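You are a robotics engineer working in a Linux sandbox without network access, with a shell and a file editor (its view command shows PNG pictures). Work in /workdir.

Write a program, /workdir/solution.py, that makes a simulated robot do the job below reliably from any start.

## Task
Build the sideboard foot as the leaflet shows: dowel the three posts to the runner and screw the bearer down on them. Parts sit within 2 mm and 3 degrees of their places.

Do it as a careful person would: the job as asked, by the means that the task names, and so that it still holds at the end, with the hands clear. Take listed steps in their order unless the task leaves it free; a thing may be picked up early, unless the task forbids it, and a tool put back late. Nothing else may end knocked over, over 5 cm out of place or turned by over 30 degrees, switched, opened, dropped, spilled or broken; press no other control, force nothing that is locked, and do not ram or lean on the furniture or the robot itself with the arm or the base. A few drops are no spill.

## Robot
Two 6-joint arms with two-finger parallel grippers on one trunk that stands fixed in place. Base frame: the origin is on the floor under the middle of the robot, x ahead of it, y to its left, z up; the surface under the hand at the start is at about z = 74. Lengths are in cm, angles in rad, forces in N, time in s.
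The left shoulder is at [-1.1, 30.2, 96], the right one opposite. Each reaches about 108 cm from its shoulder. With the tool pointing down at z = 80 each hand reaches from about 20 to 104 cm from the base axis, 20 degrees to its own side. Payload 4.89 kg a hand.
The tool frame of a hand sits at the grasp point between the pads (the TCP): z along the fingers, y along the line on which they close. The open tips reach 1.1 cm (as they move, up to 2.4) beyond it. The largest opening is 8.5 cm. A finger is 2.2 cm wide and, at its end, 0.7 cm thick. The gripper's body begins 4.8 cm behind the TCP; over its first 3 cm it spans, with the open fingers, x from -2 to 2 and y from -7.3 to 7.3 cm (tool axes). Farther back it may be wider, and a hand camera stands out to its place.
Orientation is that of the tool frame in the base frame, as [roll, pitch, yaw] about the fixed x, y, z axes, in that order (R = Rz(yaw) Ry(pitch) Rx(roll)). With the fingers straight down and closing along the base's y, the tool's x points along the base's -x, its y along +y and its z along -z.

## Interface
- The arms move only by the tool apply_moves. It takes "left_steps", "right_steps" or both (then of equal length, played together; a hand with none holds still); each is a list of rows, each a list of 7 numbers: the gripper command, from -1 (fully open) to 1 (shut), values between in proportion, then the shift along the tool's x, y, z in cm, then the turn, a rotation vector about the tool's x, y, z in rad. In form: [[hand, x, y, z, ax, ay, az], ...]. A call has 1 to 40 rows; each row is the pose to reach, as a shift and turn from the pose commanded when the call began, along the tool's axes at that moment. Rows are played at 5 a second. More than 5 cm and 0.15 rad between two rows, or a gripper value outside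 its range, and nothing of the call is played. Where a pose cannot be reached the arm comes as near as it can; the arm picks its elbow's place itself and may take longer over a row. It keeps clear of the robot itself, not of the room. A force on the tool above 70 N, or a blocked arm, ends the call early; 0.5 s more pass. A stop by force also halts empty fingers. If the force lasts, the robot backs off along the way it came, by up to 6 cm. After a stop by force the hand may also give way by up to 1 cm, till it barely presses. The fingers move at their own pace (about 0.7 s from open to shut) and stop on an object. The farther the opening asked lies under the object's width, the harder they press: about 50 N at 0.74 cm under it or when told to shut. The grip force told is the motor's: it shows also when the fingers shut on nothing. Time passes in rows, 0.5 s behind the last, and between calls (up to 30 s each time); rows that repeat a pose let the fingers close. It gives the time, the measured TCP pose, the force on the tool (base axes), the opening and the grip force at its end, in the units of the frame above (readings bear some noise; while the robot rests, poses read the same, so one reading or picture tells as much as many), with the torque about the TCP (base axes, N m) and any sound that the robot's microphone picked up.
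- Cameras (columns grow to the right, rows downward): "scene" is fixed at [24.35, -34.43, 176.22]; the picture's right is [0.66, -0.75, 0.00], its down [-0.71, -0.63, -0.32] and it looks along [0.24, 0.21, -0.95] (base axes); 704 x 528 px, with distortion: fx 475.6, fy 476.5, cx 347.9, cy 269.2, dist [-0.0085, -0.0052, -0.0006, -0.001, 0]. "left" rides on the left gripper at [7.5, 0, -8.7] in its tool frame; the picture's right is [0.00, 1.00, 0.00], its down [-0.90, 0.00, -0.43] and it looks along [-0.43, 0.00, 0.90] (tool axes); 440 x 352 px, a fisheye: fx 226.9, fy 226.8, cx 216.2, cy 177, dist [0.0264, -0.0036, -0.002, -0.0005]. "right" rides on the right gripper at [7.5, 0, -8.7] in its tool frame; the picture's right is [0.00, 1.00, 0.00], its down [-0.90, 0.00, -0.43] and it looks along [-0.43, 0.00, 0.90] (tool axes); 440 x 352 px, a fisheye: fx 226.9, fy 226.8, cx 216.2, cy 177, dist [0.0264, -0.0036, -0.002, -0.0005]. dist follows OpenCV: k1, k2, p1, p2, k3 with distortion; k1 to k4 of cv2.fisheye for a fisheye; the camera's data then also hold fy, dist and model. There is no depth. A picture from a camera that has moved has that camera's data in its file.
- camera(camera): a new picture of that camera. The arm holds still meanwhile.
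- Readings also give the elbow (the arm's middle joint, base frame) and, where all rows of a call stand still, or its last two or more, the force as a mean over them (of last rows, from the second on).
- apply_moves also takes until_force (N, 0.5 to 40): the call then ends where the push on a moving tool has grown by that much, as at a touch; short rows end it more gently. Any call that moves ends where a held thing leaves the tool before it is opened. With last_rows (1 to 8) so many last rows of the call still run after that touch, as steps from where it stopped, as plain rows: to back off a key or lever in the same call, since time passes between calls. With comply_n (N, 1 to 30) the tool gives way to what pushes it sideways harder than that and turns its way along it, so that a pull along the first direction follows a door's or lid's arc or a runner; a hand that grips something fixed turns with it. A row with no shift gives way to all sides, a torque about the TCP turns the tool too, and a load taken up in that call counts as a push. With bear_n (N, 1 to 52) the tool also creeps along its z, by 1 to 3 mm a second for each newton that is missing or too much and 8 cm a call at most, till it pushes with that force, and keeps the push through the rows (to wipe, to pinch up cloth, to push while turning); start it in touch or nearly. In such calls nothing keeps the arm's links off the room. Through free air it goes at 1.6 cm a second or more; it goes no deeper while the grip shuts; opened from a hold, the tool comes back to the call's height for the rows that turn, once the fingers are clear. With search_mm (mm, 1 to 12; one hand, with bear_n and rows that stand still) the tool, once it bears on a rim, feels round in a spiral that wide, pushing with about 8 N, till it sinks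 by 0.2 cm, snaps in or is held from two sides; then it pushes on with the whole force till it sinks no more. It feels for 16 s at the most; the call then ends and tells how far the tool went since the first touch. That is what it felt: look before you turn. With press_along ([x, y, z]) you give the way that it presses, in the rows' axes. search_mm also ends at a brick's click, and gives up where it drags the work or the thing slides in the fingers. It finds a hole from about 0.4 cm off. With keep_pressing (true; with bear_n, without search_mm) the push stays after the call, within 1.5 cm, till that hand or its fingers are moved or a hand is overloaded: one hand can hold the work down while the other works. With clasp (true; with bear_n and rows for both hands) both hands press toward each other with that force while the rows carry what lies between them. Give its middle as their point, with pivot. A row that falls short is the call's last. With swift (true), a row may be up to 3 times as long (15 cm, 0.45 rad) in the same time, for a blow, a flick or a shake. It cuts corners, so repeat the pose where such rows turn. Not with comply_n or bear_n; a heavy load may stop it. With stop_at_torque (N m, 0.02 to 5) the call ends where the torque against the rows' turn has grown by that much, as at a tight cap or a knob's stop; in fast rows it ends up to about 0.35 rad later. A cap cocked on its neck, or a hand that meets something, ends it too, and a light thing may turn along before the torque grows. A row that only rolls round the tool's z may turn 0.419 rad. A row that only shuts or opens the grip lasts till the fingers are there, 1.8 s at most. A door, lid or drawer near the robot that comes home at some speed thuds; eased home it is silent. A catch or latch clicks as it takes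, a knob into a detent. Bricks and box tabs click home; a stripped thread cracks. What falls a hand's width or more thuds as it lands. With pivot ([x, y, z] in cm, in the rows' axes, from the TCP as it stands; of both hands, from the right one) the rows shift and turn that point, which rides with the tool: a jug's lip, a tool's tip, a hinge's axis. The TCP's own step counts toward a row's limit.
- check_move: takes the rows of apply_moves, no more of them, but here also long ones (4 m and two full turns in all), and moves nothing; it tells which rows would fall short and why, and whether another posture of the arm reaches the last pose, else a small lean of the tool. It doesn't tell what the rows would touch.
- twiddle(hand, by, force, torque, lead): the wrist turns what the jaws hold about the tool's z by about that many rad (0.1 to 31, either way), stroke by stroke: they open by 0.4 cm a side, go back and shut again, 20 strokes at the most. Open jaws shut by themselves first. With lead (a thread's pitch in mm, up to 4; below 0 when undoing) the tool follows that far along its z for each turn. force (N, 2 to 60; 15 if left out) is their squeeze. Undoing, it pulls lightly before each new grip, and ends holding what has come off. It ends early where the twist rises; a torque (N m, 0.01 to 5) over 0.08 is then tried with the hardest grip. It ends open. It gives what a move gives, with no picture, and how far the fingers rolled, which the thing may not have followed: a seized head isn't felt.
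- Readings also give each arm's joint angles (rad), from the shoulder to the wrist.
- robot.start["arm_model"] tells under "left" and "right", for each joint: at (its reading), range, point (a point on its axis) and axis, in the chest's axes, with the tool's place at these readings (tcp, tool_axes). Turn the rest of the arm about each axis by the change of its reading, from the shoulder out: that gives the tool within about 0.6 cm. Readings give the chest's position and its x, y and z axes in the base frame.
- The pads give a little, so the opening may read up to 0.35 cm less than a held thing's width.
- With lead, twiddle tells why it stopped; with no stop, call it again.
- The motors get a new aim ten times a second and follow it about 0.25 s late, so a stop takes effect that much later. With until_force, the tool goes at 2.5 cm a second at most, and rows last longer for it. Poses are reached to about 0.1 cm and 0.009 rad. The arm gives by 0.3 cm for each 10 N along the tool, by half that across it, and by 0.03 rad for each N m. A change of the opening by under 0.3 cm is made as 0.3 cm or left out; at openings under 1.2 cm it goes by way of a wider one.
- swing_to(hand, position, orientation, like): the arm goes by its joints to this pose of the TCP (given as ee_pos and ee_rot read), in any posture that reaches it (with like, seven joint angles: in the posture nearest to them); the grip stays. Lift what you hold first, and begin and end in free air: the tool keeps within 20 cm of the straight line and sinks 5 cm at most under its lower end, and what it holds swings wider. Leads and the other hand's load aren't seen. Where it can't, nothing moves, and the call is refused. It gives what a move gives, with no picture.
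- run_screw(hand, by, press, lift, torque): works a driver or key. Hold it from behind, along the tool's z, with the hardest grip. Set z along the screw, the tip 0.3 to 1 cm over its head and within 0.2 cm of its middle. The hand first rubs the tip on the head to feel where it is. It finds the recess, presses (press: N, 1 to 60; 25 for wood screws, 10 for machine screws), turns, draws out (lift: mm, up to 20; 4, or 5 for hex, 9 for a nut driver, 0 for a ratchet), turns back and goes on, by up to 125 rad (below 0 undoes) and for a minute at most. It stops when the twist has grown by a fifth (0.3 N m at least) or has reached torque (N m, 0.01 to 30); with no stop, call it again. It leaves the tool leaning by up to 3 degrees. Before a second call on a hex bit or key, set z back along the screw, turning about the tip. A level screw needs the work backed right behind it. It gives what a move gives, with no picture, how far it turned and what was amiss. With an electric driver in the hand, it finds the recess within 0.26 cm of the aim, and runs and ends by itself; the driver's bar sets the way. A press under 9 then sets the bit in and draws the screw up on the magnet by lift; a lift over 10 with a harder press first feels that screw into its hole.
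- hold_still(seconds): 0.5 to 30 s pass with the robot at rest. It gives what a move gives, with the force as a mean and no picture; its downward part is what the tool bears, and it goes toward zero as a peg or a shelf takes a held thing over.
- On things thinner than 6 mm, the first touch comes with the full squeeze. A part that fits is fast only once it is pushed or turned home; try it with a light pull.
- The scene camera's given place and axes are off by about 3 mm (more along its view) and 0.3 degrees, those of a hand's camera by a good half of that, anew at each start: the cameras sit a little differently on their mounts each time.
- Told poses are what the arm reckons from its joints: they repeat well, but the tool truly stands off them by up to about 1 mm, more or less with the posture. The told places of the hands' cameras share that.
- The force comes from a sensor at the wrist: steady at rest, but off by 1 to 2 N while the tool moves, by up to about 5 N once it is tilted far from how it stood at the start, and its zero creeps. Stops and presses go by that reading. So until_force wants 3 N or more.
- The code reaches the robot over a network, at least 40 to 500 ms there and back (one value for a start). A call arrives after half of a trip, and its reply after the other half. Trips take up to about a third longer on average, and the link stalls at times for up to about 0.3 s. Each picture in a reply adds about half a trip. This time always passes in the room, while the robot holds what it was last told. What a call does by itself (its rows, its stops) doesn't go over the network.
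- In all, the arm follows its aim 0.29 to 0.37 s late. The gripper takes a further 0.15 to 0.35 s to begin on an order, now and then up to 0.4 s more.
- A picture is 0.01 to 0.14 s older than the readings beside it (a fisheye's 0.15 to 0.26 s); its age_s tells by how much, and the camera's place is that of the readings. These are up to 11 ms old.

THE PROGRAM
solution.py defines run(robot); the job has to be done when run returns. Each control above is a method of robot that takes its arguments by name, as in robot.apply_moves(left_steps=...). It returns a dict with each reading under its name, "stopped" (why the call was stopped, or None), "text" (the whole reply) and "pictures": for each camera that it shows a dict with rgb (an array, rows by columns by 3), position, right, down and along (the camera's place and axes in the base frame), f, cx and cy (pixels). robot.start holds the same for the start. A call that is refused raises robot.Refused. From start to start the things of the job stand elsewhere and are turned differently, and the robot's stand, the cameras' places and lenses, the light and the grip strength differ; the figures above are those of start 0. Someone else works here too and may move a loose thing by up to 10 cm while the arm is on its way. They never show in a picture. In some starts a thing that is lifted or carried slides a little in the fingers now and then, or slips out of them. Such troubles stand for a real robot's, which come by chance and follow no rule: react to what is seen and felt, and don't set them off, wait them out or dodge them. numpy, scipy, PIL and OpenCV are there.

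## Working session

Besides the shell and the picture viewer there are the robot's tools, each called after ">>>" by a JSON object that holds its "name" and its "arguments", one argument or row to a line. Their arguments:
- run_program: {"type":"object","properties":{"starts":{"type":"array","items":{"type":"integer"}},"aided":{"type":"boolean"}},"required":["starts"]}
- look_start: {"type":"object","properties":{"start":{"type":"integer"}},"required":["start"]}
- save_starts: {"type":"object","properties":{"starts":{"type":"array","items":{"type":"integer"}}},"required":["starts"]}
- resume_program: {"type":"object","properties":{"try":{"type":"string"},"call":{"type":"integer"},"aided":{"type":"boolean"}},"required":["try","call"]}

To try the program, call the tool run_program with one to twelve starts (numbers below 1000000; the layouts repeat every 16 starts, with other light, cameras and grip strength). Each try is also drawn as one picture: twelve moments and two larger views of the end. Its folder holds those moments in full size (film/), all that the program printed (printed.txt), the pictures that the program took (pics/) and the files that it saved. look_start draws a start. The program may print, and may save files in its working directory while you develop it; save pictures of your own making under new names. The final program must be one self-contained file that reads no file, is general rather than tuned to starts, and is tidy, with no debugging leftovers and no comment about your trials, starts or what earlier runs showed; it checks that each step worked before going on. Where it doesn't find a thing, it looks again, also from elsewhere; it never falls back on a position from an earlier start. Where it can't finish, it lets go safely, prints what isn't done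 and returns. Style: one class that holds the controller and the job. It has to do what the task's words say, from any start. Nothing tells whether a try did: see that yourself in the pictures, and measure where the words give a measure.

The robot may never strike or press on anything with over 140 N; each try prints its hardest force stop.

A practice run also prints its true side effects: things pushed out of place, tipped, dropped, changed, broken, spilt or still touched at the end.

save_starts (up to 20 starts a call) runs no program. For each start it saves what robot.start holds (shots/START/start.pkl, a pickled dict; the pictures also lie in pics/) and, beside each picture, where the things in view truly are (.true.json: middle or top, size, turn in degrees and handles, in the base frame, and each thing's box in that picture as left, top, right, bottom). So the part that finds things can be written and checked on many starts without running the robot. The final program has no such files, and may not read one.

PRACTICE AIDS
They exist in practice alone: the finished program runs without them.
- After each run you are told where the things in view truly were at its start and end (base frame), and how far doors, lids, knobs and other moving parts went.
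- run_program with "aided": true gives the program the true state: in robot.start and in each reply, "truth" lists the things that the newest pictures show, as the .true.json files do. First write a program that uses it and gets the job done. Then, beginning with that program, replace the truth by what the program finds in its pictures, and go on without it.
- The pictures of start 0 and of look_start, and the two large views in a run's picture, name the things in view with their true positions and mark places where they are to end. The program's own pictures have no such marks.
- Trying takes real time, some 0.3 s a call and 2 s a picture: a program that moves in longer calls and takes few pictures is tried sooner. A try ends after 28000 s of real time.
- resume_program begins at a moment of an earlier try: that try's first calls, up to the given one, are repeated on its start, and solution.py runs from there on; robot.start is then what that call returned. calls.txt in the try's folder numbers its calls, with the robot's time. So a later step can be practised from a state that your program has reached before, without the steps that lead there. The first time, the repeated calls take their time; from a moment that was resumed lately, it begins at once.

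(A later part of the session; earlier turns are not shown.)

```bash
cd /workdir; ls dev; cat dev/mk.sh; wc -l dev/a_vision.py dev/b_job.py; cat dev/a_vision.py
```

```text
a_vision.py
a_vision_032.py
a_vision_036.py
b_job.py
b_job_032.py
b_job_036.py
b_job_old.py
cal.pkl
cam0.py
dbg.py
drv.pkl
drv2.pkl
e1.py
e10.py
e11.py
e12.py
e13.py
e14.py
e15.py
e2.py
e3.py
e4.py
e5.py
e6.py
e7.py
e8.py
e9.py
m1.py
mk.sh
mont.py
show.py
sum.sh
t1.py
t10.py
t11.py
t12.py
t13.py
t14.py
t15.py
t16.py
t17.py
t18.py
t19.py
t2.py
t20.py
t21.py
t22.py
t23.py
t24.py
t25.py
t26.py
t27.py
t28.py
t29.py
t3.py
t30.py
t31.py
t32.py
t33.py
t34.py
t35.py
t36.py
t37.py
t38.py
t4.py
t5.py
t6.py
t7.py
t8.py
t9.py
tlib.py
x1.py
x2.py
x3.py
xlib.py
xlib2.py
#!/bin/bash
cd /workdir; cat dev/a_vision.py dev/b_job.py dev/dbg.py ${1:+dev/$1.py} > solution.py; python3 -m pyflakes solution.py 2>/dev/null | grep -v "redefinition\|imported but"; python3 -c "import ast;ast.parse(open('/workdir/solution.py').read())"
  564 dev/a_vision.py
 1053 dev/b_job.py
 1617 total
"""Builds the sideboard foot: dowels and posts on the runner, the bearer screwed down on them.

Lengths are in cm, angles in rad, forces in N. A pose is a 4 x 4 matrix in the base frame. A part's
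frame has its origin in the middle of its box, x along its length and z up.
"""
from collections import namedtuple
from functools import partial
from itertools import product
from types import SimpleNamespace as Record

import cv2
import numpy as np
from scipy import ndimage
from scipy.interpolate import RegularGridInterpolator
from scipy.optimize import least_squares
from scipy.spatial.transform import Rotation

BENCH = 74.0
BENCH_TINT = np.array([0.84, 1.0, 1.12])
AREA = (16.0, 84.0, -66.0, 46.0)

Part = namedtuple('Part', 'name size marks mark_radius layer edged', defaults=((), 0.0, 'solid', True))
RUNNER = Part('runner', (36.0, 5.0, 2.6), (-14.1, -10.9, 0.0, 10.9, 14.1), 0.38)
BEARER = Part('bearer', (33.0, 5.0, 1.8), (-12.5, 0.0, 12.5), 0.24)
WIDE = Part('wide post', (5.6, 3.6, 6.0), (0.0,), 0.15, 'pale')
NARROW = Part('narrow post', (4.0, 3.6, 6.0), (0.0,), 0.15, 'pale')
DOWEL = Part('dowel', (0.8, 0.8, 3.0))
STAND = Part('stand', (12.0, 6.0, 3.9))
BLOCK = Part('tool block', (19.0, 7.0, 7.0), (), 0.45)
DRIVER = Part('driver', (3.95, 3.95, 10.4))
HAND_DRIVER = Part('hand driver', (3.4, 3.4, 13.0), edged=False)
DRIVER_SEAT = 4.2
COUNTERSINK = 0.1
VOXEL = 0.3
ON_BENCH = (3.0, 3.0, 0, 0, 0, 0.5)
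COARSE, FINE = (10, 6, 4, 2.5, 2), (3, 2.5, 2)


# ---------------------------------------------------------------------------------------- geometry

def pose(position=(0, 0, 0), turn=(0, 0, 0)):
    """The pose with this position and rotation vector."""
    out = np.eye(4)
    out[:3, :3] = Rotation.from_rotvec(turn).as_matrix()
    out[:3, 3] = position
    return out


def upright(x, y, z, yaw):
    return pose((x, y, z), (0, 0, yaw))


def inverse(frame):
    return np.linalg.inv(frame)


def carry(frame, points):
    """Points given in a frame, in that frame's parent."""
    return np.asarray(points, float) @ frame[:3, :3].T + frame[:3, 3]


def turn_of(frame):
    return Rotation.from_matrix(frame[:3, :3]).as_rotvec()


def yaw_of(frame):
    return np.arctan2(frame[1, 0], frame[0, 0])


def wrap(angle, period=2 * np.pi):
    return (angle + period / 2) % period - period / 2


def tip_reach(width):
    """How far the finger tips stand beyond the TCP at this opening."""
    return 2.4 - 5.7 * (1 - np.sqrt(1 - (width / 11.4 - 0.1) ** 2))


MOUNT = pose((7.5, 0, -8.7), (0, -0.4455, 0)) @ pose(turn=(0, 0, np.pi / 2))


# ---------------------------------------------------------------------------------------- pictures

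def project(view, points, frame=None):
    """Pixels of base-frame points in a fisheye view."""
    frame = view.frame if frame is None else frame
    local = (np.asarray(points, float) - frame[:3, 3]) @ frame[:3, :3]
    radius = np.hypot(local[..., 0], local[..., 1]) + 1e-9
    angle = np.minimum(np.arctan2(radius, local[..., 2]), 1.5)
    bent = angle * np.polyval([*view.dist[::-1], 1.0], angle ** 2)
    return local[..., :2] * (bent / radius)[..., None] * view.focal + view.centre


def cast(view, pixels, height):
    """Where the rays through these pixels meet the level plane at this height."""
    flat = (np.asarray(pixels, float) - view.centre) / view.focal
    bent = np.hypot(flat[..., 0], flat[..., 1]) + 1e-9
    angle = bent
    for _ in range(5):
        angle = bent / np.polyval([*view.dist[::-1], 1.0], angle ** 2)
    rays = np.concatenate([flat * (np.sin(angle) / bent)[..., None], np.cos(angle)[..., None]], -1)
    rays = rays @ view.frame[:3, :3].T
    return view.frame[:3, 3] + rays * ((height - view.frame[2, 3]) / rays[..., 2])[..., None]


def sample(image, pixels):
    """The image at these pixels, zero outside it."""
    grid = np.asarray(pixels, np.float32)
    count = grid.size // 2
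    rows = np.resize(grid, (count // 512 + 1, 512, 2))
    out = cv2.remap(image, rows, None, cv2.INTER_LINEAR, borderMode=cv2.BORDER_CONSTANT)
    return out.reshape(len(rows) * 512, -1)[:count].reshape(grid.shape[:-1] + image.shape[2:])


def cover(view, mask, points, grow=2):
    """Clears the mask where a convex body with these corners is seen."""
    points = np.asarray(points, float)
    share = np.linspace(0, 1, 5)[:, None, None, None]
    filled = (points[:, None] * share + points[None] * (1 - share)).reshape(-1, 3)
    outline = cv2.convexHull(np.round(project(view, filled)).astype(np.int32))
    cv2.fillConvexPoly(mask, outline, 0)
    cv2.polylines(mask, [outline], True, 0, 2 * grow + 1)


def finger_boxes(width):
    """The gripper's fingers and links as (low corner, high corner) in the tool frame, for +y."""
    half, tip = width / 2, tip_reach(width)
    return [((-1.15, half, tip - 4.0), (1.15, half + 0.8, tip)),
            ((-0.9, half, tip - 6.0), (0.9, half + 1.7, tip - 1.6)),
            ((-1.9, half * 0.8 + 0.2, tip - 7.5), (1.9, half + 3.6, tip - 4.6)),
            ((-1.9, 0.5 * half + 0.6, -9.0), (1.9, 7.5, tip - 6.0))]


def make_view(picture, width, mount_error):
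    """A hand camera's picture with its corrected pose, colour maps and the mask of usable pixels."""
    told = np.eye(4)
    left, _, right = np.linalg.svd(np.array([picture['right'], picture['down'], picture['along']], float).T)
    told[:3, :3], told[:3, 3] = left @ right, picture['position']
    view = Record(told=told, frame=told @ mount_error, tool=told @ inverse(MOUNT),
                  dist=np.array(picture['dist'], float), centre=np.array([picture['cx'], picture['cy']]),
                  focal=np.array([picture['f'], picture['fy']]))
    rgb = cv2.GaussianBlur(picture['rgb'].astype(np.float32), (0, 0), 0.7)
    rows, columns = np.indices(rgb.shape[:2])
    usable = ((np.hypot(columns - view.centre[0], rows - view.centre[1]) < 1.04 * view.focal[0])
              & (rows < view.centre[1] + 0.56 * view.focal[1])).astype(np.uint8)
    usable[:2] = usable[:, :2] = usable[:, -2:] = 0
    for (low, high), side in product(finger_boxes(width), (1, -1)):
        cover(view, usable, carry(view.tool, np.array(list(product(*zip(low, high)))) * (1, side, 1)))
    view.usable = usable.astype(np.float32)
    red, green, blue = rgb[usable > 0].T
    blueness = (blue - red) / (blue + red + 20)
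    bench = np.median(rgb[usable > 0][blueness > 0.55 * np.percentile(blueness, 92)], axis=0)
    view.rgb = rgb * (BENCH_TINT * bench[1] / bench).astype(np.float32)
    view.light = np.log(rgb.mean(axis=2) + 8)
    view.warmth = (view.rgb[..., 0] - view.rgb[..., 2]) / (view.rgb[..., 0] + view.rgb[..., 2] + 20)
    glare = np.clip((rgb.min(axis=2) - 215) / 25, 0, 1)
    view.solid = np.maximum(np.clip((view.warmth + 0.105) / 0.06, 0, 1), glare)
    view.pale = view.solid * np.clip((0.17 - view.warmth) / 0.05, 0, 1)
    hue, saturation = hue_of(view.rgb)
    view.orange = (np.clip((saturation - 0.6) / 0.12, 0, 1) * np.clip((13 - np.abs(hue - 19)) / 3, 0, 1)).astype(np.float32)
    return view


def hue_of(rgb):
    """Hue in degrees and saturation of colours in the last axis."""
    red, green, blue = np.moveaxis(np.asarray(rgb, float), -1, 0)
    high, low = np.max(rgb, axis=-1), np.min(rgb, axis=-1)
    return np.degrees(np.arctan2(np.sqrt(3) * (green - blue), 2 * red - green - blue)), (high - low) / (high + 1)


# ---------------------------------------------------------------------------------------- fitting

def box_edges(size, eye):
    """Points on the box edges seen from the eye (box frame): place, direction, on the outline or not."""
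    size = np.asarray(size, float)
    points, directions, outline = [], [], []
    for axis in range(3):
        first, second = (axis + 1) % 3, (axis + 2) % 3
        for a, b in product((-1, 1), repeat=2):
            seen = [sign * eye[k] > size[k] / 2 for k, sign in ((first, a), (second, b))]
            if not any(seen):
                continue
            count = int(np.clip(size[axis] / 0.3, 4, 28))
            edge = np.zeros((count, 3))
            edge[:, axis] = np.linspace(-1, 1, count) * (size[axis] / 2 - min(0.35, size[axis] / 5))
            edge[:, first], edge[:, second] = a * size[first] / 2, b * size[second] / 2
            points.append(edge)
            directions.append(np.tile(np.eye(3)[axis], (count, 1)))
            outline.append(np.full(count, not all(seen)))
    return np.concatenate(points), np.concatenate(directions), np.concatenate(outline)


def peak(scores):
    """Sub-sample index and height of the highest value in each row, and whether it is a true peak."""
    highest = np.argmax(scores, axis=1)
    inner = np.clip(highest, 1, scores.shape[1] - 2)
    before, at, after = (scores[np.arange(len(inner)), inner + k] for k in (-1, 0, 1))
    shift = 0.5 * (before - after) / np.minimum(before - 2 * at + after, -1e-9)
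    return inner + np.clip(shift, -0.5, 0.5), at, highest == inner


def find_edges(view, usable, part, frame, reach):
    """Looks across the part's predicted edges, up to reach pixels away, for the real ones."""
    points, directions, outline = box_edges(part.size, carry(inverse(frame), view.frame[:3, 3]))
    pixels = project(view, carry(frame, points))
    along = project(view, carry(frame, points + 0.05 * directions)) - pixels
    length = np.linalg.norm(along, axis=1, keepdims=True)
    along /= length + 1e-9
    normals = along[:, ::-1] * (1, -1)
    inward = project(view, carry(frame, points * 0.98)) - pixels
    normals *= np.where(np.sum(normals * inward, axis=1) > 0, -1, 1)[:, None]
    steps = np.arange(-reach - 1, reach + 1.1, 0.5)
    grid = (pixels[:, None] + steps[:, None] * normals[:, None])[None] + \
        np.array([-1.5, 0, 1.5])[:, None, None, None] * along[:, None]
    seen = (sample(usable, grid[1])[:, np.abs(steps) <= 3] > 0.99).all(axis=1) & (length[:, 0] > 0.08) & part.edged
    free = sample(usable, grid[1])[:, 2:-2] > 0.99
    solid = sample(view.solid, grid).mean(axis=0)
    if reach > 3:
        seen &= outline
        scores = (solid[:, :-4] - solid[:, 4:]) * (1 - 0.4 * np.abs(steps[2:-2]) / reach)
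        floor = 0.15
    else:
        colour = sample(view.rgb, grid).mean(axis=0)
        change = colour[:, 4:] - colour[:, :-4]
        change -= 0.6 * change.mean(axis=2, keepdims=True)
        scores = np.linalg.norm(change, axis=2) / (colour.mean(axis=(1, 2))[:, None] + 10)
        floor = 0.035
    index, height, true = peak(scores * free)
    offsets = steps[2] + 0.5 * index
    found = seen & true & (height > floor)
    kinds = np.stack([directions[:, 0], 1 - directions[:, 0]], axis=1)
    return Record(points=points[found], normals=normals[found], weights=np.clip(height / floor / 3, 0.3, 1)[found],
                  pixels=(pixels + offsets[:, None] * normals)[found],
                  votes=kinds[found], sought=kinds[seen].sum(axis=0))


def find_mark(view, usable, frame, place, radius, reach):
    """The pixel of a dark round hole near this place of the frame, and its darkness (None if hidden)."""
    step = 0.03
    line = np.arange(-int((reach + 2.2 * radius) / step), int((reach + 2.2 * radius) / step) + 1) * step
    patch = np.stack([*np.meshgrid(line, line, indexing='ij'), np.zeros((len(line),) * 2)], -1) + place
    pixels = project(view, carry(frame, patch))
    middle = len(line) // 2
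    near = slice(middle - int(1.4 * radius / step), middle + int(1.4 * radius / step) + 1)
    if sample(usable, pixels[near, near]).min() < 0.99:
        return None, None
    light = sample(view.light, pixels)
    level = np.median(light)
    dark = np.clip(level - light, -0.2, 0.75) * (sample(usable, pixels) > 0.99)
    score = cv2.GaussianBlur(dark, (0, 0), 0.6 * radius / step) - cv2.GaussianBlur(dark, (0, 0), 1.4 * radius / step)
    window = np.hypot(*np.meshgrid(line, line)) <= reach
    row, column = np.unravel_index(np.argmax(np.where(window, score, -1)), score.shape)
    if np.hypot(line[row], line[column]) > reach - 1.5 * step:
        return None, 0.0
    shift = [peak(np.array([cut]))[0][0] - 1 for cut in (score[row - 1:row + 2, column], score[row, column - 1:column + 2])]
    spot = np.add(place, (line[row] + step * shift[0], line[column] + step * shift[1], 0))
    return project(view, carry(frame, spot)), float(score[row, column])


def observe(view, usable, part, frame, reach, marks):
    """The edge points and holes of a part found in a view, as constraints along pixel directions.

    Each has votes for the part's place across and along its length; sought sums those of all in view.
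    """
    seen = find_edges(view, usable, part, frame, reach)
    seen.edges, seen.marks = len(seen.points), []
    for x in marks if reach <= 4 else ():
        place = np.array([x, 0, part.size[2] / 2 - COUNTERSINK * (part is BEARER)])
        pixel, darkness = find_mark(view, usable, frame, place, part.mark_radius, 0.45)
        seen.sought = seen.sought + (0, 4 * (darkness is not None))
        if darkness and darkness > 0.33 * part.mark_radius:
            seen.marks.append(x)
            seen.points = np.vstack([seen.points, place, place])
            seen.normals = np.vstack([seen.normals, np.eye(2)])
            seen.pixels = np.vstack([seen.pixels, pixel, pixel])
            seen.votes = np.vstack([seen.votes, (0, 2), (0, 2)])
            seen.weights = np.append(seen.weights, [16 * part.mark_radius] * 2)
    return seen


def misfit(view, seen, frame, camera=None):
    return np.sum((project(view, carry(frame, seen.points), camera) - seen.pixels) * seen.normals, axis=1)


def soften(errors, scale):
    """Residuals whose squares sum to a Cauchy loss."""
    return np.sign(errors) * scale * np.sqrt(np.log1p((errors / scale) ** 2))


def mask_for(view, things):
    """The view's usable pixels without those that show these things."""
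    mask = view.usable.copy()
    for thing in things:
        cover(view, mask, thing.corners())
    return mask


class Thing:
    """Something on the bench: its kind, its pose, its open holes and what rides on it."""

    def __init__(self, part, frame):
        self.part, self.frame, self.holes, self.riders = part, frame, list(part.marks), []
        self.in_hand = self.width = None

    def put(self, frame):
        for rider in self.riders:
            rider.put(frame @ inverse(self.frame) @ rider.frame)
        self.frame = frame

    def corners(self):
        return carry(self.frame, np.array(list(product((-0.5, 0.5), repeat=3))) * self.part.size)

    def top(self):
        return self.corners()[:, 2].max()

    def spot(self, x, y, z):
        """The upright pose over a place of this thing, at a height over the floor."""
        return upright(*carry(self.frame, (x, y, 0))[:2], z, yaw_of(self.frame))


def fit(views, thing, slack=ON_BENCH, reaches=COARSE, others=()):
    """Refines the pose of a thing with what rides on it, as far as the other things let it be seen.

    slack is the prior's spread along and about the thing's axes; 0 is fixed. The result's quality is
    the share of the edge points and holes in view that lie where the pose puts them.
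    """
    free = np.flatnonzero(slack)
    members = [thing] + thing.riders
    sights = [Record(view=view, member=member, offset=inverse(thing.frame) @ member.frame,
                     alone=mask_for(view, [other for other in (*members, *others) if other is not member]),
                     open=mask_for(view, [other for other in (*members, *others) if other.top() > member.top() + 0.1]))
              for view, member in product(views, members)]

    def placed(values):
        change = np.zeros(6)
        change[free] = values
        return thing.frame @ pose(change[:3], change[3:])

    def misfits(values):
        frame = placed(values)
        return [misfit(sight.view, s, frame @ sight.offset) for sight, s in zip(sights, seen)]

    def residuals(trial):
        return np.concatenate([s.weights * soften(errors, max(0.7, reach / 4)) for s, errors in zip(seen, misfits(trial))]
                              + [trial / np.asarray(slack)[free]])

    values = np.zeros(len(free))
    for reach in reaches:
        seen = [observe(sight.view, sight.alone if reach > 3 else sight.open, sight.member.part,
                        placed(values) @ sight.offset, reach, sight.member.holes) for sight in sights]
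        values = least_squares(residuals, values, method='lm', max_nfev=40).x
    good = sum(s.votes[np.abs(errors) < 1.2].sum(axis=0) for s, errors in zip(seen, misfits(values)))
    sought = sum(s.sought for s in seen)
    return Record(part=thing.part, frame=placed(values), quality=np.mean(good / np.maximum(sought, 8)), sought=sought,
                  marks={x for sight, s in zip(sights, seen) if sight.member is thing for x in s.marks})


def best(fits):
    return max(fits, key=lambda seen: seen.quality)


def calibrate(views, start):
    """The camera's error on its mount, from views of the runner's holes with the hand turned differently."""
    values = np.zeros(9)
    spread = np.array([0.15, 0.15, 0.15, 0.004, 0.004, 0.004, 2, 2, 0.2])

    def unpack(trial):
        return pose(trial[:3], trial[3:6]), start @ upright(trial[6], trial[7], 0, trial[8])

    for reach in (6, 4, 3, 2):
        error, frame = unpack(values)
        for view in views:
            view.frame = view.told @ error
        seen = [observe(view, view.usable, RUNNER, frame, reach, RUNNER.marks) for view in views]

        def residuals(trial):
            error, frame = unpack(trial)
            return np.concatenate([s.weights * soften(misfit(v, s, frame, v.told @ error), max(0.7, reach / 4))
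                                   for v, s in zip(views, seen)] + [trial / spread])

        values = least_squares(residuals, values, method='lm', x_scale=spread).x
    error, frame = unpack(values)
    errors = np.concatenate([misfit(v, s, frame, v.told @ error)[s.edges:] for v, s in zip(views, seen)])
    return error, frame, errors


# ---------------------------------------------------------------------------------------- searching

def plan_grid(step, area=AREA):
    return np.stack(np.meshgrid(np.arange(area[0], area[1], step), np.arange(area[2], area[3], step),
                                indexing='ij'), -1)


def hull(views, grid, height, layer='solid'):
    """How surely no view sees the bench through each point of a level grid, and how many views see it."""
    points = np.dstack([grid, np.full(grid.shape[:2], height)])
    solid, count = np.ones(grid.shape[:2], np.float32), np.zeros(grid.shape[:2])
    for view in views:
        pixels = project(view, points)
        usable = sample(view.usable, pixels) > 0.99
        solid = np.where(usable, np.minimum(solid, sample(getattr(view, layer), pixels)), solid)
        count += usable
    return solid * (count > 0), count


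def candidates(views, part, top, count, area=AREA):
    """Poses at which the views show an outline like that of the part's top at this height, best first."""
    step, gap, rim = 0.25, 0.4, 1.2
    grid = plan_grid(step, area)
    solid, seen = hull(views, grid, top - 0.1, part.layer)
    solid[seen == 0] = 0.6
    length, width = part.size[:2]
    half = int((np.hypot(length, width) / 2 + rim) / step) + 2
    x, y = np.meshgrid(*[np.arange(-half, half + 1) * step] * 2, indexing='ij')
    merit, yaws = np.zeros_like(solid), np.zeros_like(solid)
    for yaw in np.arange(-np.pi, 0, min(0.13, 0.9 / length)):
        along = np.abs(x * np.cos(yaw) + y * np.sin(yaw)) - length / 2
        across = np.abs(y * np.cos(yaw) - x * np.sin(yaw)) - width / 2
        zones = [(0.7, (along < 0) & (across < 0)),
                 (0.3, (along < 0) & (along > -0.8) & (across < 0)),
                 (-0.45, (along > gap) & (along < rim) & (across < 0)),
                 (-0.45, (across > gap) & (across < rim) & (along < 0))]
        kernel = sum(weight * zone / zone.sum() for weight, zone in zones)
        score = cv2.filter2D(solid, -1, kernel.astype(np.float32), borderType=cv2.BORDER_REPLICATE)
        yaws[score > merit] = yaw
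        merit = np.maximum(merit, score)
    found = []
    while len(found) < count and merit.max() > 0.45:
        cell = np.unravel_index(np.argmax(merit), merit.shape)
        found.append(upright(*grid[cell], top - part.size[2] / 2, yaws[cell]))
        merit[np.linalg.norm(grid - grid[cell], axis=2) < max(3.0, length / 5)] = 0
    return found


def clutter_map(views, things):
    """A function that tells how far places are from anything on the bench besides these things."""
    step = 0.5
    grid = plan_grid(step, (0, 100, -70, 70))
    solid, seen = hull(views, grid, BENCH)
    clutter = (solid > 0.5) | (seen == 0)
    for thing in things:
        local = carry(inverse(thing.frame), np.dstack([grid, np.zeros(grid.shape[:2])]))
        clutter &= (np.abs(local[..., :2]) > np.divide(thing.part.size[:2], 2) + 2).any(axis=-1)
    distance = step * ndimage.distance_transform_edt(~ndimage.binary_opening(clutter, np.ones((7, 7))))
    return RegularGridInterpolator((grid[:, 0, 0], grid[0, :, 1]), distance, 'nearest', bounds_error=False, fill_value=0)


def carve(views, middle, reach, others, layer):
    """Places over the bench round a middle, and how surely each is filled by something besides the others."""
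    (x, y), heights = middle, np.arange(BENCH - 0.45, BENCH + 15, VOXEL)
    grid = plan_grid(VOXEL, (x - reach, x + reach, y - reach, y + reach))
    places = np.stack([np.dstack([grid, np.full(grid.shape[:2], z)]) for z in heights], axis=2)
    solid = np.dstack([filled * (seen > 1) for filled, seen in (hull(views, grid, z, layer) for z in heights)])
    solid[places[..., 2] < BENCH] = 0
    for other in others:
        solid[(np.abs(carry(inverse(other.frame), places)) < np.divide(other.part.size, 2)).all(axis=-1)] = 0
    return places, solid


def stretched_poses(views, part, middle, others, clearance):
    """For each long lump round a place that is no other thing: poses of the part along it, rolled any way."""
    places, solid = carve(views, middle, 30, others, 'solid')
    solid[clearance(places[:, :, 0, :2]) < 1] = 0
    points = places[solid > 0.5]
    unexplained = sum(sample(mask_for(view, others), project(view, points)) for view in views)
    solid[solid > 0.5] = unexplained > 0.5
    labels, count = ndimage.label(ndimage.binary_opening(solid > 0.5, np.ones((3, 3, 3))))
    for label in 1 + np.argsort(-np.bincount(labels.ravel())[1:])[:3]:
        points = places[labels == label]
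        centre = points.mean(axis=0)
        axis = np.linalg.eigh(np.cov(points.T))[1][:, -1]
        centre += axis * np.mean(np.percentile((points - centre) @ axis, (0.5, 99.5)))
        along = upright(*centre, np.arctan2(axis[1], axis[0])) @ pose(turn=(0, -np.arcsin(axis[2]), 0))
        yield [along @ pose(turn=(roll, 0, 0)) for roll in np.arange(0, np.pi, np.pi / 8)]


def tumbled_poses(views, part, middle, others, clearance):
    """For each lump round a place that is no other thing: poses, turned any way, at which the part fills it."""
    places, solid = carve(views, middle, 22, others, 'solid')
    solid = (solid + carve(views, middle, 22, others, part.layer)[1]) / 2
    lumps = ndimage.uniform_filter(solid, 13, mode='constant') - 0.02 * (places[..., 2] - BENCH)
    lumps[clearance(places[:, :, 0, :2]) < 1] = 0
    shell = np.array(list(product((-1, -0.5, 0, 0.5, 1), repeat=3)))
    shell = shell[(np.abs(shell) == 1).sum(axis=1) > 1] * (np.divide(part.size, 2) - 0.1)
    flat = [Rotation.from_euler('xyz', (*tip, yaw)) for tip in ((0, 0), (np.pi / 2, 0), (0, np.pi / 2)) for yaw in np.arange(0, np.pi, 0.1)]
    turns = Rotation.concatenate([*flat, Rotation.random(2000, random_state=0)])
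    bodies = np.round(np.einsum('tij,pj->tpi', turns.as_matrix(), shell) / VOXEL).astype(int)
    for _ in range(4):
        lump = np.unravel_index(np.argmax(lumps), lumps.shape)
        if lumps[lump] < 0.45:
            break
        cells = np.array(list(product(range(-4, 5, 2), range(-4, 5, 2), range(-2, 5)))) + lump
        scores = np.array([solid[tuple(np.clip(bodies + cell, 0, np.subtract(solid.shape, 1)).T)].mean(axis=0) for cell in cells])
        order = np.argsort(-scores.max(axis=0))
        yield [pose(places[0, 0, 0] + VOXEL * cells[np.argmax(scores[:, k])], turns[k].as_rotvec())
               for k in (*order[order < len(flat)][:5], *order[order >= len(flat)][:7])]
        lumps[np.linalg.norm(places[..., :2] - places[lump][:2], axis=-1) < 5] = 0


def foot_darkness(views, post):
    """How dark the end of a post that its z points to is where the foot has its dowel holes."""
    ring = np.array([(0.27 * np.cos(angle), 0.27 * np.sin(angle), 3) for angle in np.arange(0, 6.2, 0.5)])
    holes = np.vstack([ring + (x, 0, 0) for x in ((-1.6, 1.6) if post.part is WIDE else (0,))])
    face = np.array(list(product(np.linspace(-1.5, 1.5, 7), (-1.0, -0.8, 0.8, 1.0), [3])))

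    def light(view, spots):
        return np.median(sample(view.light, project(view, carry(post.frame, spots))))

    return np.median([light(view, face) - light(view, holes) for view in views])


def sink_contrast(view, bearer):
    """How much the face of the bearer that its z points to stands out where its top has a countersink."""
    def ring(radius):
        spots = [(radius * np.cos(angle), radius * np.sin(angle), 0.9) for angle in np.arange(0, 6.2, 0.2)]
        return sample(view.light, project(view, carry(bearer.frame, spots)))

    return np.mean(np.abs(ring(0.35) - ring(0.6)))


def driver_spots(views, count):
    """Places at which the views show something tall and orange, best first."""
    grid, score, spots = plan_grid(0.25), 0, []
    for z in (88.0, 91.0, 94.0):
        points = np.dstack([grid, np.full(grid.shape[:2], z)])
        orange = [sample(view.orange * view.usable, project(view, points)) for view in views]
        score = score + (np.sum(orange, axis=0) - 0.7 * np.max(orange, axis=0)) * hull(views, grid, z)[0]
    score = cv2.GaussianBlur(score, (0, 0), 5)
    while len(spots) < count and score.max() > 0.1:
        spots.append(grid[np.unravel_index(np.argmax(score), score.shape)])
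        score[np.linalg.norm(grid - spots[-1], axis=2) < 5] = 0
    return spots


def fit_block(views, spot):
    """The tool block under a driver at this place; the driver stands at its -x end."""
    near = [view for view in views if np.linalg.norm(view.frame[:2, 3] - spot) < 40]
    starts = [upright(*spot, BENCH + 3.5, yaw) @ pose((DRIVER_SEAT, 0, 0)) for yaw in np.arange(-np.pi, np.pi, 0.3)]
    driver = Thing(DRIVER._replace(size=(4.6, 4.6, 15)), upright(*spot, 89, 0))
    return best(fit(near, Thing(BLOCK, start), reaches=(7, 4, 2.5), others=[driver]) for start in starts)


def yellowness(colours):
    return np.log((colours[..., 1] + 5) / (colours[..., 2] + 5))


def slot_yellowness(views, stand, slot):
    """How yellow the greyest part of the thing in a slot is, leaving out glare."""
    disc = np.array([(r * np.cos(angle), r * np.sin(angle), 0) for r in (0.12, 0.22, 0.32) for angle in np.arange(0, 6.2, 0.4)])
    spots = carry(stand, disc + (*slot, 2.9))
    colours = np.concatenate([sample(view.rgb, project(view, spots)) for view in views])
    light = colours.mean(axis=1)
    return np.percentile(yellowness(colours[light <= max(205, np.percentile(light, 30))]), 18)


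def panel_ends(view, tool):
    """Where along the tool the dark panel on the front of the held driver seems to begin and to end."""
    def rim(along):
        strip = np.array([[(2.1, y, z) for z in along] for y in (-0.8, -0.4, 0, 0.4, 0.8)])
        red, _, blue = sample(view.rgb, project(view, carry(tool, strip))).mean(axis=0).T
        return along[np.argmax(ndimage.gaussian_filter1d(red - blue, 8, order=1))]

    near = rim(np.arange(5.5, -1.5, -0.01))
    return near, rim(near + np.arange(4, 7.6, 0.015))
```

```bash
cd /workdir; sed -n 1,420p dev/b_job.py
```

```text
# ---------------------------------------------------------------------------------------- the job

HANDS = ('left', 'right')
OTHER = {'left': 'right', 'right': 'left'}
OPEN = 8.5
FLIP = np.diag([-1.0, 1.0, -1.0, 1.0])
QUARTERS = (0, np.pi / 2, np.pi, -np.pi / 2)
SURVEY = (((54, 2, 108), (40, -40, 106)), ((68, 20, 108), (64, -36, 108)), ((40, 26, 106), (40, -12, 106)))
PARKING = {'left': (48, 42, 106), 'right': (52, -52, 110)}
SLOTS = tuple(product((-4.5, -1.5, 1.5, 4.5), (-1.5, 1.5)))
STATIONS = (('left', WIDE, -12.5, (-14.1, -10.9)), ('middle', NARROW, 0.0, (0.0,)), ('right', WIDE, 12.5, (10.9, 14.1)))
RUNNER_TOP = BENCH + 2.6
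DOWEL_TOP = RUNNER_TOP + 1.4
POST_TOP = RUNNER_TOP + 6.0
BEARER_TOP = POST_TOP + 1.8
SCREW_HEAD = BENCH + 4.75
SCREW_HANG = 4.1
DRIVER_TOP = BENCH + 22.45
BLOCK_TOP = BENCH + 7.0
BIT = pose((0, 0, -16.62))
PANEL, TILT_PER_CM = 6.31, 0.053
NUDGES = (0.0, 0.25, -0.25, 0.5, -0.5)
SAG = 3.0
TIPPING = 0.96
SIDE_PITCHES = np.radians([38, 44, 50])
TUMBLED = (1.0, 1.0, 1.0, 0.4, 0.4, 0.4)


class Trouble(Exception):
    """A step cannot be finished."""


class Astray(Exception):
    """The thing that is named has left the fingers, or cannot be seen or gripped where it should be."""


def pointing_down(point, yaw=0.0):
    """The tool pose with the fingers straight down; at yaw 0 the camera is on the robot's side."""
    return upright(*point, yaw) @ FLIP


def heading(tool):
    return np.arctan2(-tool[0, 1], tool[1, 1])


def raised(frame, height):
    return pose((0, 0, height)) @ frame


def at_height(frame, z):
    return raised(frame, z - frame[2, 3])


def between(start, goal, stride):
    """Poses along the straight way from start to goal, close enough for rows."""
    shift, turn = goal[:3, 3] - start[:3, 3], turn_of(inverse(start) @ goal)
    count = int(max(1, np.ceil(np.linalg.norm(shift) / stride), np.ceil(np.linalg.norm(turn) / 0.13)))
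    return [pose(share * shift) @ start @ pose(turn=share * turn) for share in np.arange(1, count + 1) / count]


def lattice(low, high):
    """Points spread over a box."""
    return np.array(list(product(*[np.linspace(a, b, int((b - a) / 2) + 2) for a, b in zip(low, high)])))


def hand_points(width):
    """Points all over the gripper, its camera and the wrist, in the tool frame."""
    fingers = np.vstack([lattice(*box) for box in finger_boxes(width)])
    return np.vstack([fingers, fingers * (1, -1, 1), lattice((4, -2, -12), (9.5, 2, -8)),
                      lattice((-4, -4, -26), (4, 4, -9))])


def gap(points, things):
    """The least distance from the points to the things."""
    outside = [np.abs(carry(inverse(thing.frame), points)) - np.divide(thing.part.size, 2) for thing in things]
    return min((np.linalg.norm(np.maximum(each, 0), axis=-1).min() for each in outside), default=np.inf)


def laid_down(part, frame, spot):
    """The pose square on the bench at a spot with the same face up; a post that lies points along the spot's x."""
    there = inverse(spot) @ frame
    up = np.argmax(np.abs(there[2, :3]))
    ahead = 2 if up != 2 else np.argmax(np.abs(there[0, :2]))
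    square = pose((0, 0, part.size[up] / 2))
    square[2, :3], square[0, :3] = (np.copysign(1, there[row, axis]) * np.eye(3)[axis] for row, axis in ((2, up), (0, ahead)))
    square[1, :3] = np.cross(square[2, :3], square[0, :3])
    return spot @ square


MEETING = pointing_down((37, 6, 90)) @ pose(turn=(np.pi / 4, 0, 0))


class FootBuilder:
    """The controller of both arms and the job that they do."""

    def __init__(self, robot):
        self.robot = robot
        self.reading = robot.start
        self.aim = {hand: self.tool(hand) for hand in HANDS}
        self.opening = dict.fromkeys(HANDS, OPEN)
        self.mount = {hand: np.eye(4) for hand in HANDS}
        self.held = dict.fromkeys(HANDS)
        self.things, self.posts, self.dowel_slots, self.screw_slots = [], [], [], []
        self.runner = self.bearer = self.block = self.stand = self.driver = None
        self.clearance = self.panel_offset = None

    # ------------------------------------------------------------------------------------ moving

    def tool(self, hand):
        return pose(self.reading[f'{hand}_ee_pos'],
                    Rotation.from_euler('xyz', self.reading[f'{hand}_ee_rot']).as_rotvec())

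    def height(self, hand):
        return self.reading[f'{hand}_ee_pos'][2]

    def width(self, hand):
        return self.reading[f'{hand}_width']

    def push(self, hand):
        return self.reading[f'{hand}_ft_force'][2]

    def rows(self, hand, way):
        grip = 1 - 2 * self.opening[hand] / OPEN
        steps = [inverse(self.aim[hand]) @ goal for goal in way]
        return [[grip, *step[:3, 3].tolist(), *turn_of(step).tolist()] for step in steps]

    def play(self, ways, **options):
        """Leads the hands through their lists of poses; True if they were stopped or fell short."""
        length, stopped = max(map(len, ways.values())), False
        for first in range(0, length, 22):
            stretch = {hand: [way[min(k, len(way) - 1)] for k in range(first, min(first + 22, length))]
                       for hand, way in ways.items()}
            self.reading = self.robot.apply_moves(**{f'{hand}_steps': self.rows(hand, way)
                                                     for hand, way in stretch.items()}, **options)
            for hand, way in stretch.items():
                went = np.linalg.norm(way[-1][:3, 3] - self.aim[hand][:3, 3]) > 1
                off = np.abs(way[-1][:3, 3] - self.tool(hand)[:3, 3]).max()
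                askew = np.linalg.norm(turn_of(inverse(way[-1]) @ self.tool(hand)))
                stopped = stopped or bool(self.reading['stopped']) or \
                    ('out of reach' in self.reading['text'] and (off > 0.3 or askew > 0.02))
                self.aim[hand] = self.tool(hand) if stopped or (went and off > 0.13 and self.push(hand) < 5) else way[-1]
            self.check_loads()
            if stopped:
                break
        return stopped

    def check_loads(self):
        for hand, load in self.held.items():
            if load and self.width(hand) < load.width - 0.4:
                self.held[hand], load.frame = None, self.tool(hand) @ load.in_hand
                self.jaws(hand, OPEN)
                print(f'The {load.part.name} has slipped out of the fingers.')
                raise Astray(load)

    def way(self, hand, goals, stride=4.0, rest=0):
        poses = [self.aim[hand]]
        for goal in goals:
            poses += between(poses[-1], goal, stride)
        return poses[1:] + poses[-1:] * rest

    def move(self, hand, *goals, stride=4.0, rest=0, **options):
        return self.play({hand: self.way(hand, goals, stride, rest)}, **options)

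    def lift(self, hand, height, stride=2.0, rest=0):
        self.move(hand, raised(self.aim[hand], height), stride=stride, rest=rest)

    def rise(self, hand, z):
        """Goes straight up to this height, also out of a hard push."""
        for _ in range(3):
            if not self.move(hand, at_height(self.aim[hand], z), stride=2):
                break

    def lower(self, hand, z, force, stride=0.25):
        """Goes straight down to this height, or until the push has grown by this force; True at a touch."""
        return self.move(hand, at_height(self.aim[hand], z), stride=stride, until_force=force)

    def jaws(self, hand, opening):
        self.opening[hand] = opening
        self.play({hand: [self.aim[hand]] * 3})
        return self.width(hand)

    def settle(self, hand, goal, reach=0.0):
        """Brings the point at this reach along the tool to its goal as closely as the arm can."""
        point = (0, 0, reach)
        for _ in range(4):
            shift = carry(goal, point) - carry(self.tool(hand), point)
            turn = turn_of(goal @ inverse(self.tool(hand)))
            if np.abs(shift[:2]).max() < 0.055 and np.abs(turn).max() < 0.009:
                break
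            turned = pose(turn=turn * (np.abs(turn) > 0.005)) @ self.aim[hand]
            turned[:3, 3] += carry(self.aim[hand], point) - carry(turned, point) + shift * (0.8, 0.8, 0)
            self.move(hand, turned, rest=1)

    def standing(self, *without):
        return [thing for thing in self.things if thing not in without and thing not in self.held.values()]

    def room(self, hand, tools, *without):
        """How near the hand and its load, which may sag, come to the things on the bench at these poses."""
        points = hand_points(self.opening[hand])
        load = self.held[hand]
        if load:
            size = np.array(load.part.size)
            body = carry(load.in_hand, lattice(-size / 2, size / 2))
            if load is self.driver:
                body = np.vstack([body, carry(load.in_hand, lattice((0, 0, -21), (0, 0, 0)))])
            points = np.vstack([points, body, body + (0, 0, SAG / 2), body + (0, 0, SAG)])
        return gap(np.vstack([carry(tool, points) for tool in tools]), self.standing(*without))

    def travel(self, hand, goal, rest=2):
        """Goes up, across at the lowest clear height, and down to the goal; True if it gets there."""
        start = self.aim[hand]
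        middle = pointing_down((start[:3, 3] + goal[:3, 3]) / 2, (heading(start) + heading(goal)) / 2)
        for z in np.arange(max(start[2, 3], goal[2, 3]), 130, 1.5):
            first, second, third = (at_height(each, z) for each in (start, middle, goal))
            if self.room(hand, between(first, second, 2) + between(second, third, 2)) > 1.5:
                break
        stops = [first] * bool(z > start[2, 3] + 0.1) + [second, third] + [goal] * bool(z > goal[2, 3] + 0.1)
        self.move(hand, *stops, rest=rest)
        return np.linalg.norm(self.tool(hand)[:3, 3] - goal[:3, 3]) < 1

    def park(self, hand):
        if np.linalg.norm(self.aim[hand][:3, 3] - PARKING[hand]) > 1:
            self.travel(hand, pointing_down(PARKING[hand]), rest=0)

    def reaches(self, hand, *goals):
        return 'fall short' not in self.robot.check_move(**{f'{hand}_steps': self.rows(hand, goals)})['text']

    def hand_for(self, point, hand):
        """Makes way for this hand to reach down to a point, or for the other one if it is too near the shoulder."""
        self.park(OTHER[hand])
        if self.reaches(hand, pointing_down([*point[:2], 106]), pointing_down(point - (0.3, 0, 0.3))):
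            return hand
        self.park(hand)
        return OTHER[hand]

    def grasp(self, hand, frame, turns, *without):
        """The tool pose at a frame, turned against it by one of these angles so that the hand has room."""
        yaws = sorted((wrap(yaw_of(frame) + turn) for turn in turns), key=abs)
        tools = [pointing_down(frame[:3, 3], yaw) for yaw in yaws if abs(yaw) < 2.2]
        return max(tools, key=lambda tool: min(2.0, self.room(hand, [tool, raised(tool, 7)], *without)))

    def close_on(self, hand, grasp, width):
        """Goes down to a grasp and shuts the fingers; backs off again unless they hold something this wide."""
        opening = self.opening[hand]
        if self.travel(hand, raised(grasp, 5.5), rest=1) and not self.lower(hand, grasp[2, 3], 8, 0.5):
            self.settle(hand, grasp, 1.0)
            if -0.35 < self.jaws(hand, 0) - width < 0.3:
                return True
            self.jaws(hand, opening)
        self.move(hand, raised(grasp, 7), stride=2)
        return False

    def hold(self, hand, thing, in_hand):
        thing.in_hand, thing.width, self.held[hand] = in_hand, self.width(hand), thing

    def let_go(self, hand, opening):
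        thing, self.held[hand] = self.held[hand], None
        self.jaws(hand, opening)
        return thing

    def press(self, hand, top, force):
        """Presses with the shut fingers till what is under them is down at this height; True if it is."""
        self.jaws(hand, 0)
        self.lower(hand, top + 2.0, 6, 0.3)
        for _ in range(6):
            if self.push(hand) > force - 4 or self.height(hand) < top + 1.9:
                break
            self.lift(hand, -0.036 * (force - self.push(hand)), stride=0.4, rest=1)
        reached = self.height(hand) - 2.3
        self.rise(hand, reached + 6)
        return abs(reached - top - 0.03) < 0.17

    # ------------------------------------------------------------------------------------ looking

    def look(self, hand):
        view = make_view(self.robot.camera(camera=hand)['pictures'][hand], self.width(hand), self.mount[hand])
        view.hand = hand
        return view

    def view_from(self, hand, goal):
        while self.room(hand, [goal]) < 1.5:
            goal = raised(goal, 1.5)
        self.travel(hand, goal)
        return self.look(hand)

    def loads(self, *without):
        return [Thing(load.part, self.tool(hand) @ load.in_hand)
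                for hand, load in self.held.items() if load and load not in without]

    def fit_thing(self, thing, views, **options):
        """Fits a known thing in views that other things may partly cover."""
        return fit(views, thing, others=self.standing(thing, *thing.riders) + self.loads(thing), **options)

    def search(self, views, parts, count, area):
        """The things of these kinds that the views show, best first."""
        found = []
        for part in parts:
            for start in candidates(views, part, BENCH + part.size[2], count, area):
                seen = fit(views, Thing(part, start), reaches=(5, 4, 2.5, 2))
                if seen.quality > 0.5 and len(seen.marks) >= 0.75 * len(part.marks) * (part.layer == 'solid'):
                    found.append(seen)
        return sorted(found, key=lambda seen: -seen.quality)

    def stands_free(self, part, frame, *without):
        inside = carry(frame, lattice(*np.outer((-0.4, 0.4), part.size)))
        return gap(inside, self.standing(*without)) > 0

    def adopt(self, found):
        """Takes the first of the found things that stands clear of the known ones, if there is one."""
        for seen in found:
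            if self.stands_free(seen.part, seen.frame):
                self.things.append(Thing(seen.part, seen.frame))
                return self.things[-1]
        return None

    def watch(self, thing, hand, viewpoint, good=0.7):
        """Measures a thing from a viewpoint that depends on its place, and follows it if it has been moved."""
        for _ in range(4):
            view = self.view_from(hand, viewpoint())
            seen = best(self.fit_thing(thing, [view], reaches=reaches) for reaches in (COARSE, FINE))
            if seen.quality < good:
                self.find_again(thing, hand)
                continue
            shift = np.linalg.norm(seen.frame[:2, 3] - thing.frame[:2, 3])
            thing.put(seen.frame)
            if shift < 0.7:
                return view
        raise Astray(thing)

    def look_around(self, hand, x, y):
        views = []
        for ahead, aside in ((4, -11), (14, 0), (4, 11), (-4, 0)):
            z = 118 if self.held[hand] is self.driver else 102
            views.append(self.view_from(hand, pointing_down((np.clip(x + ahead, 34, 68), y + aside, z))))
            views[-1].usable = mask_for(views[-1], self.loads())
        return views

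    def find_again(self, thing, hand):
        """Searches round the place where a thing was."""
        x, y = thing.frame[:2, 3]
        views = self.look_around(hand, x, y)
        reach = 16 + thing.part.size[0] / 2
        before, fits = thing.frame, []
        for start in candidates(views, thing.part, thing.top(), 6, (x - reach, x + reach, y - reach, y + reach)):
            thing.put(upright(*start[:3, 3], yaw_of(before) + wrap(yaw_of(start) - yaw_of(before), np.pi)))
            seen = self.fit_thing(thing, views, reaches=(6, 4, 2.5, 2))
            if np.linalg.norm(seen.frame[:2, 3] - (x, y)) < 16 and self.stands_free(thing.part, seen.frame, thing, *thing.riders):
                fits.append(seen)
        thing.put(best(fits).frame if fits else before)

    def hole_in(self, thing, x, view):
        """The middle of a hole in the top of a thing, and whether the view shows it open."""
        place = np.array([x, 0, thing.part.size[2] / 2 - COUNTERSINK * (thing is self.bearer)])
        pixel, darkness = find_mark(view, view.usable, thing.frame, place, thing.part.mark_radius, 0.6)
        expected = carry(thing.frame, place)
        if darkness and darkness > 0.33 * thing.part.mark_radius:
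            return cast(view, pixel, expected[2]), True
        return expected, False

    def measure_load(self, hand, slides=(0, 0.7, 1.4, 2.1, 2.8, 3.5, -0.7)):
        """Takes a picture and corrects the held part's pose for its sliding and tilting between the pads."""
        load, view, fits = self.held[hand], self.look(hand), []
        slack = (((0.1, 0.01, 0.5), (0, 0.05, 0)) @ np.abs(load.in_hand[:3, :3]).round()).ravel()
        for slide in slides:
            start = self.tool(hand) @ pose((0, 0, slide)) @ load.in_hand
            fits.append(fit([view], Thing(load.part, start), slack, reaches=(4, 4, 2.5, 2, 2)))
            if fits[-1].quality > 0.85:
                break
        load.in_hand = inverse(self.tool(hand)) @ best(fits).frame

    # ------------------------------------------------------------------------------------ finding

    def survey(self):
        """Looks over the bench, from new places and more widely each time, till all parts and tools are found."""
        def zone(right, left):
            return (*AREA[:2], max(AREA[2], right - widen), min(AREA[3], left + widen))

        self.play({hand: self.way(hand, [at_height(self.aim[hand], 108)]) for hand in HANDS})
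        for shift, widen in (((0, 0, 0), 0), ((5, -6, -2), 0), ((-4, 6, 2), 10), ((4, 4, 4), 100)):
            views = []
            for places in SURVEY:
                self.play({hand: self.way(hand, [pointing_down(np.add(place, shift))], rest=2)
                           for hand, place in zip(HANDS, places)})
                views += [self.look(hand) for hand in HANDS]
            boards = self.search(views, [RUNNER, BEARER], 4, zone(-40, 20))
            self.runner = self.runner or self.adopt(seen for seen in boards if seen.part is RUNNER)
            self.bearer = self.bearer or self.adopt(seen for seen in boards if seen.part is BEARER and self.runner)
            blocks = (fit_block(views, spot) for spot in driver_spots(views, 3))
            self.block = self.block or self.adopt(seen for seen in blocks if seen.quality > 0.45)
            stands = self.search(views, [STAND], 5, zone(-66, 0))
            self.stand = self.stand or self.adopt(seen for seen in stands if seen.quality > 0.6)
            posts = self.search(views, [WIDE, NARROW], 6, zone(-5, 40))
            self.posts += filter(None, [self.adopt(posts) for _ in range(3 - len(self.posts))])
            if self.runner and self.bearer and self.block and self.stand and len(self.posts) == 3:
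                self.driver = Thing(DRIVER, self.driver_seat())
                self.block.riders = [self.driver, Thing(HAND_DRIVER, self.block.spot(DRIVER_SEAT, 0, 87.3))]
                self.things += self.block.riders
                self.clearance = clutter_map(views, self.things)
                return views
        raise Trouble('not all parts and tools are found')

    def driver_seat(self):
        return self.block.spot(-DRIVER_SEAT, 0, DRIVER_TOP - DRIVER.size[2] / 2)

    def over_runner(self, x, z, turn=0.0):
        return pointing_down(self.runner.spot(x, 0, z)[:3, 3], yaw_of(self.runner.frame) + np.pi / 2 + turn)

    def overlook(self, thing):
        """The tool pose from which the camera sees all of a long thing from straight above."""
        return self.grasp('left', thing.spot(0, 0, max(thing.top(), BENCH + 8) + 9), QUARTERS[1::2]) @ pose((-5, 0, 0))

    def calibrate_camera(self, hand):
        for _ in range(3):
            views = [self.watch(self.runner, hand, lambda: self.over_runner(0, 86), 0.5)]
            views += [self.view_from(hand, self.over_runner(-7, z, turn))
                      for z, turn in ((86, 1.1), (86, -1.1), (108, -1.1), (108, 1.1))]
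            error, frame, misfits = calibrate(views, self.runner.frame)
            if len(misfits) >= 14 and misfits.std() < 0.4:
```

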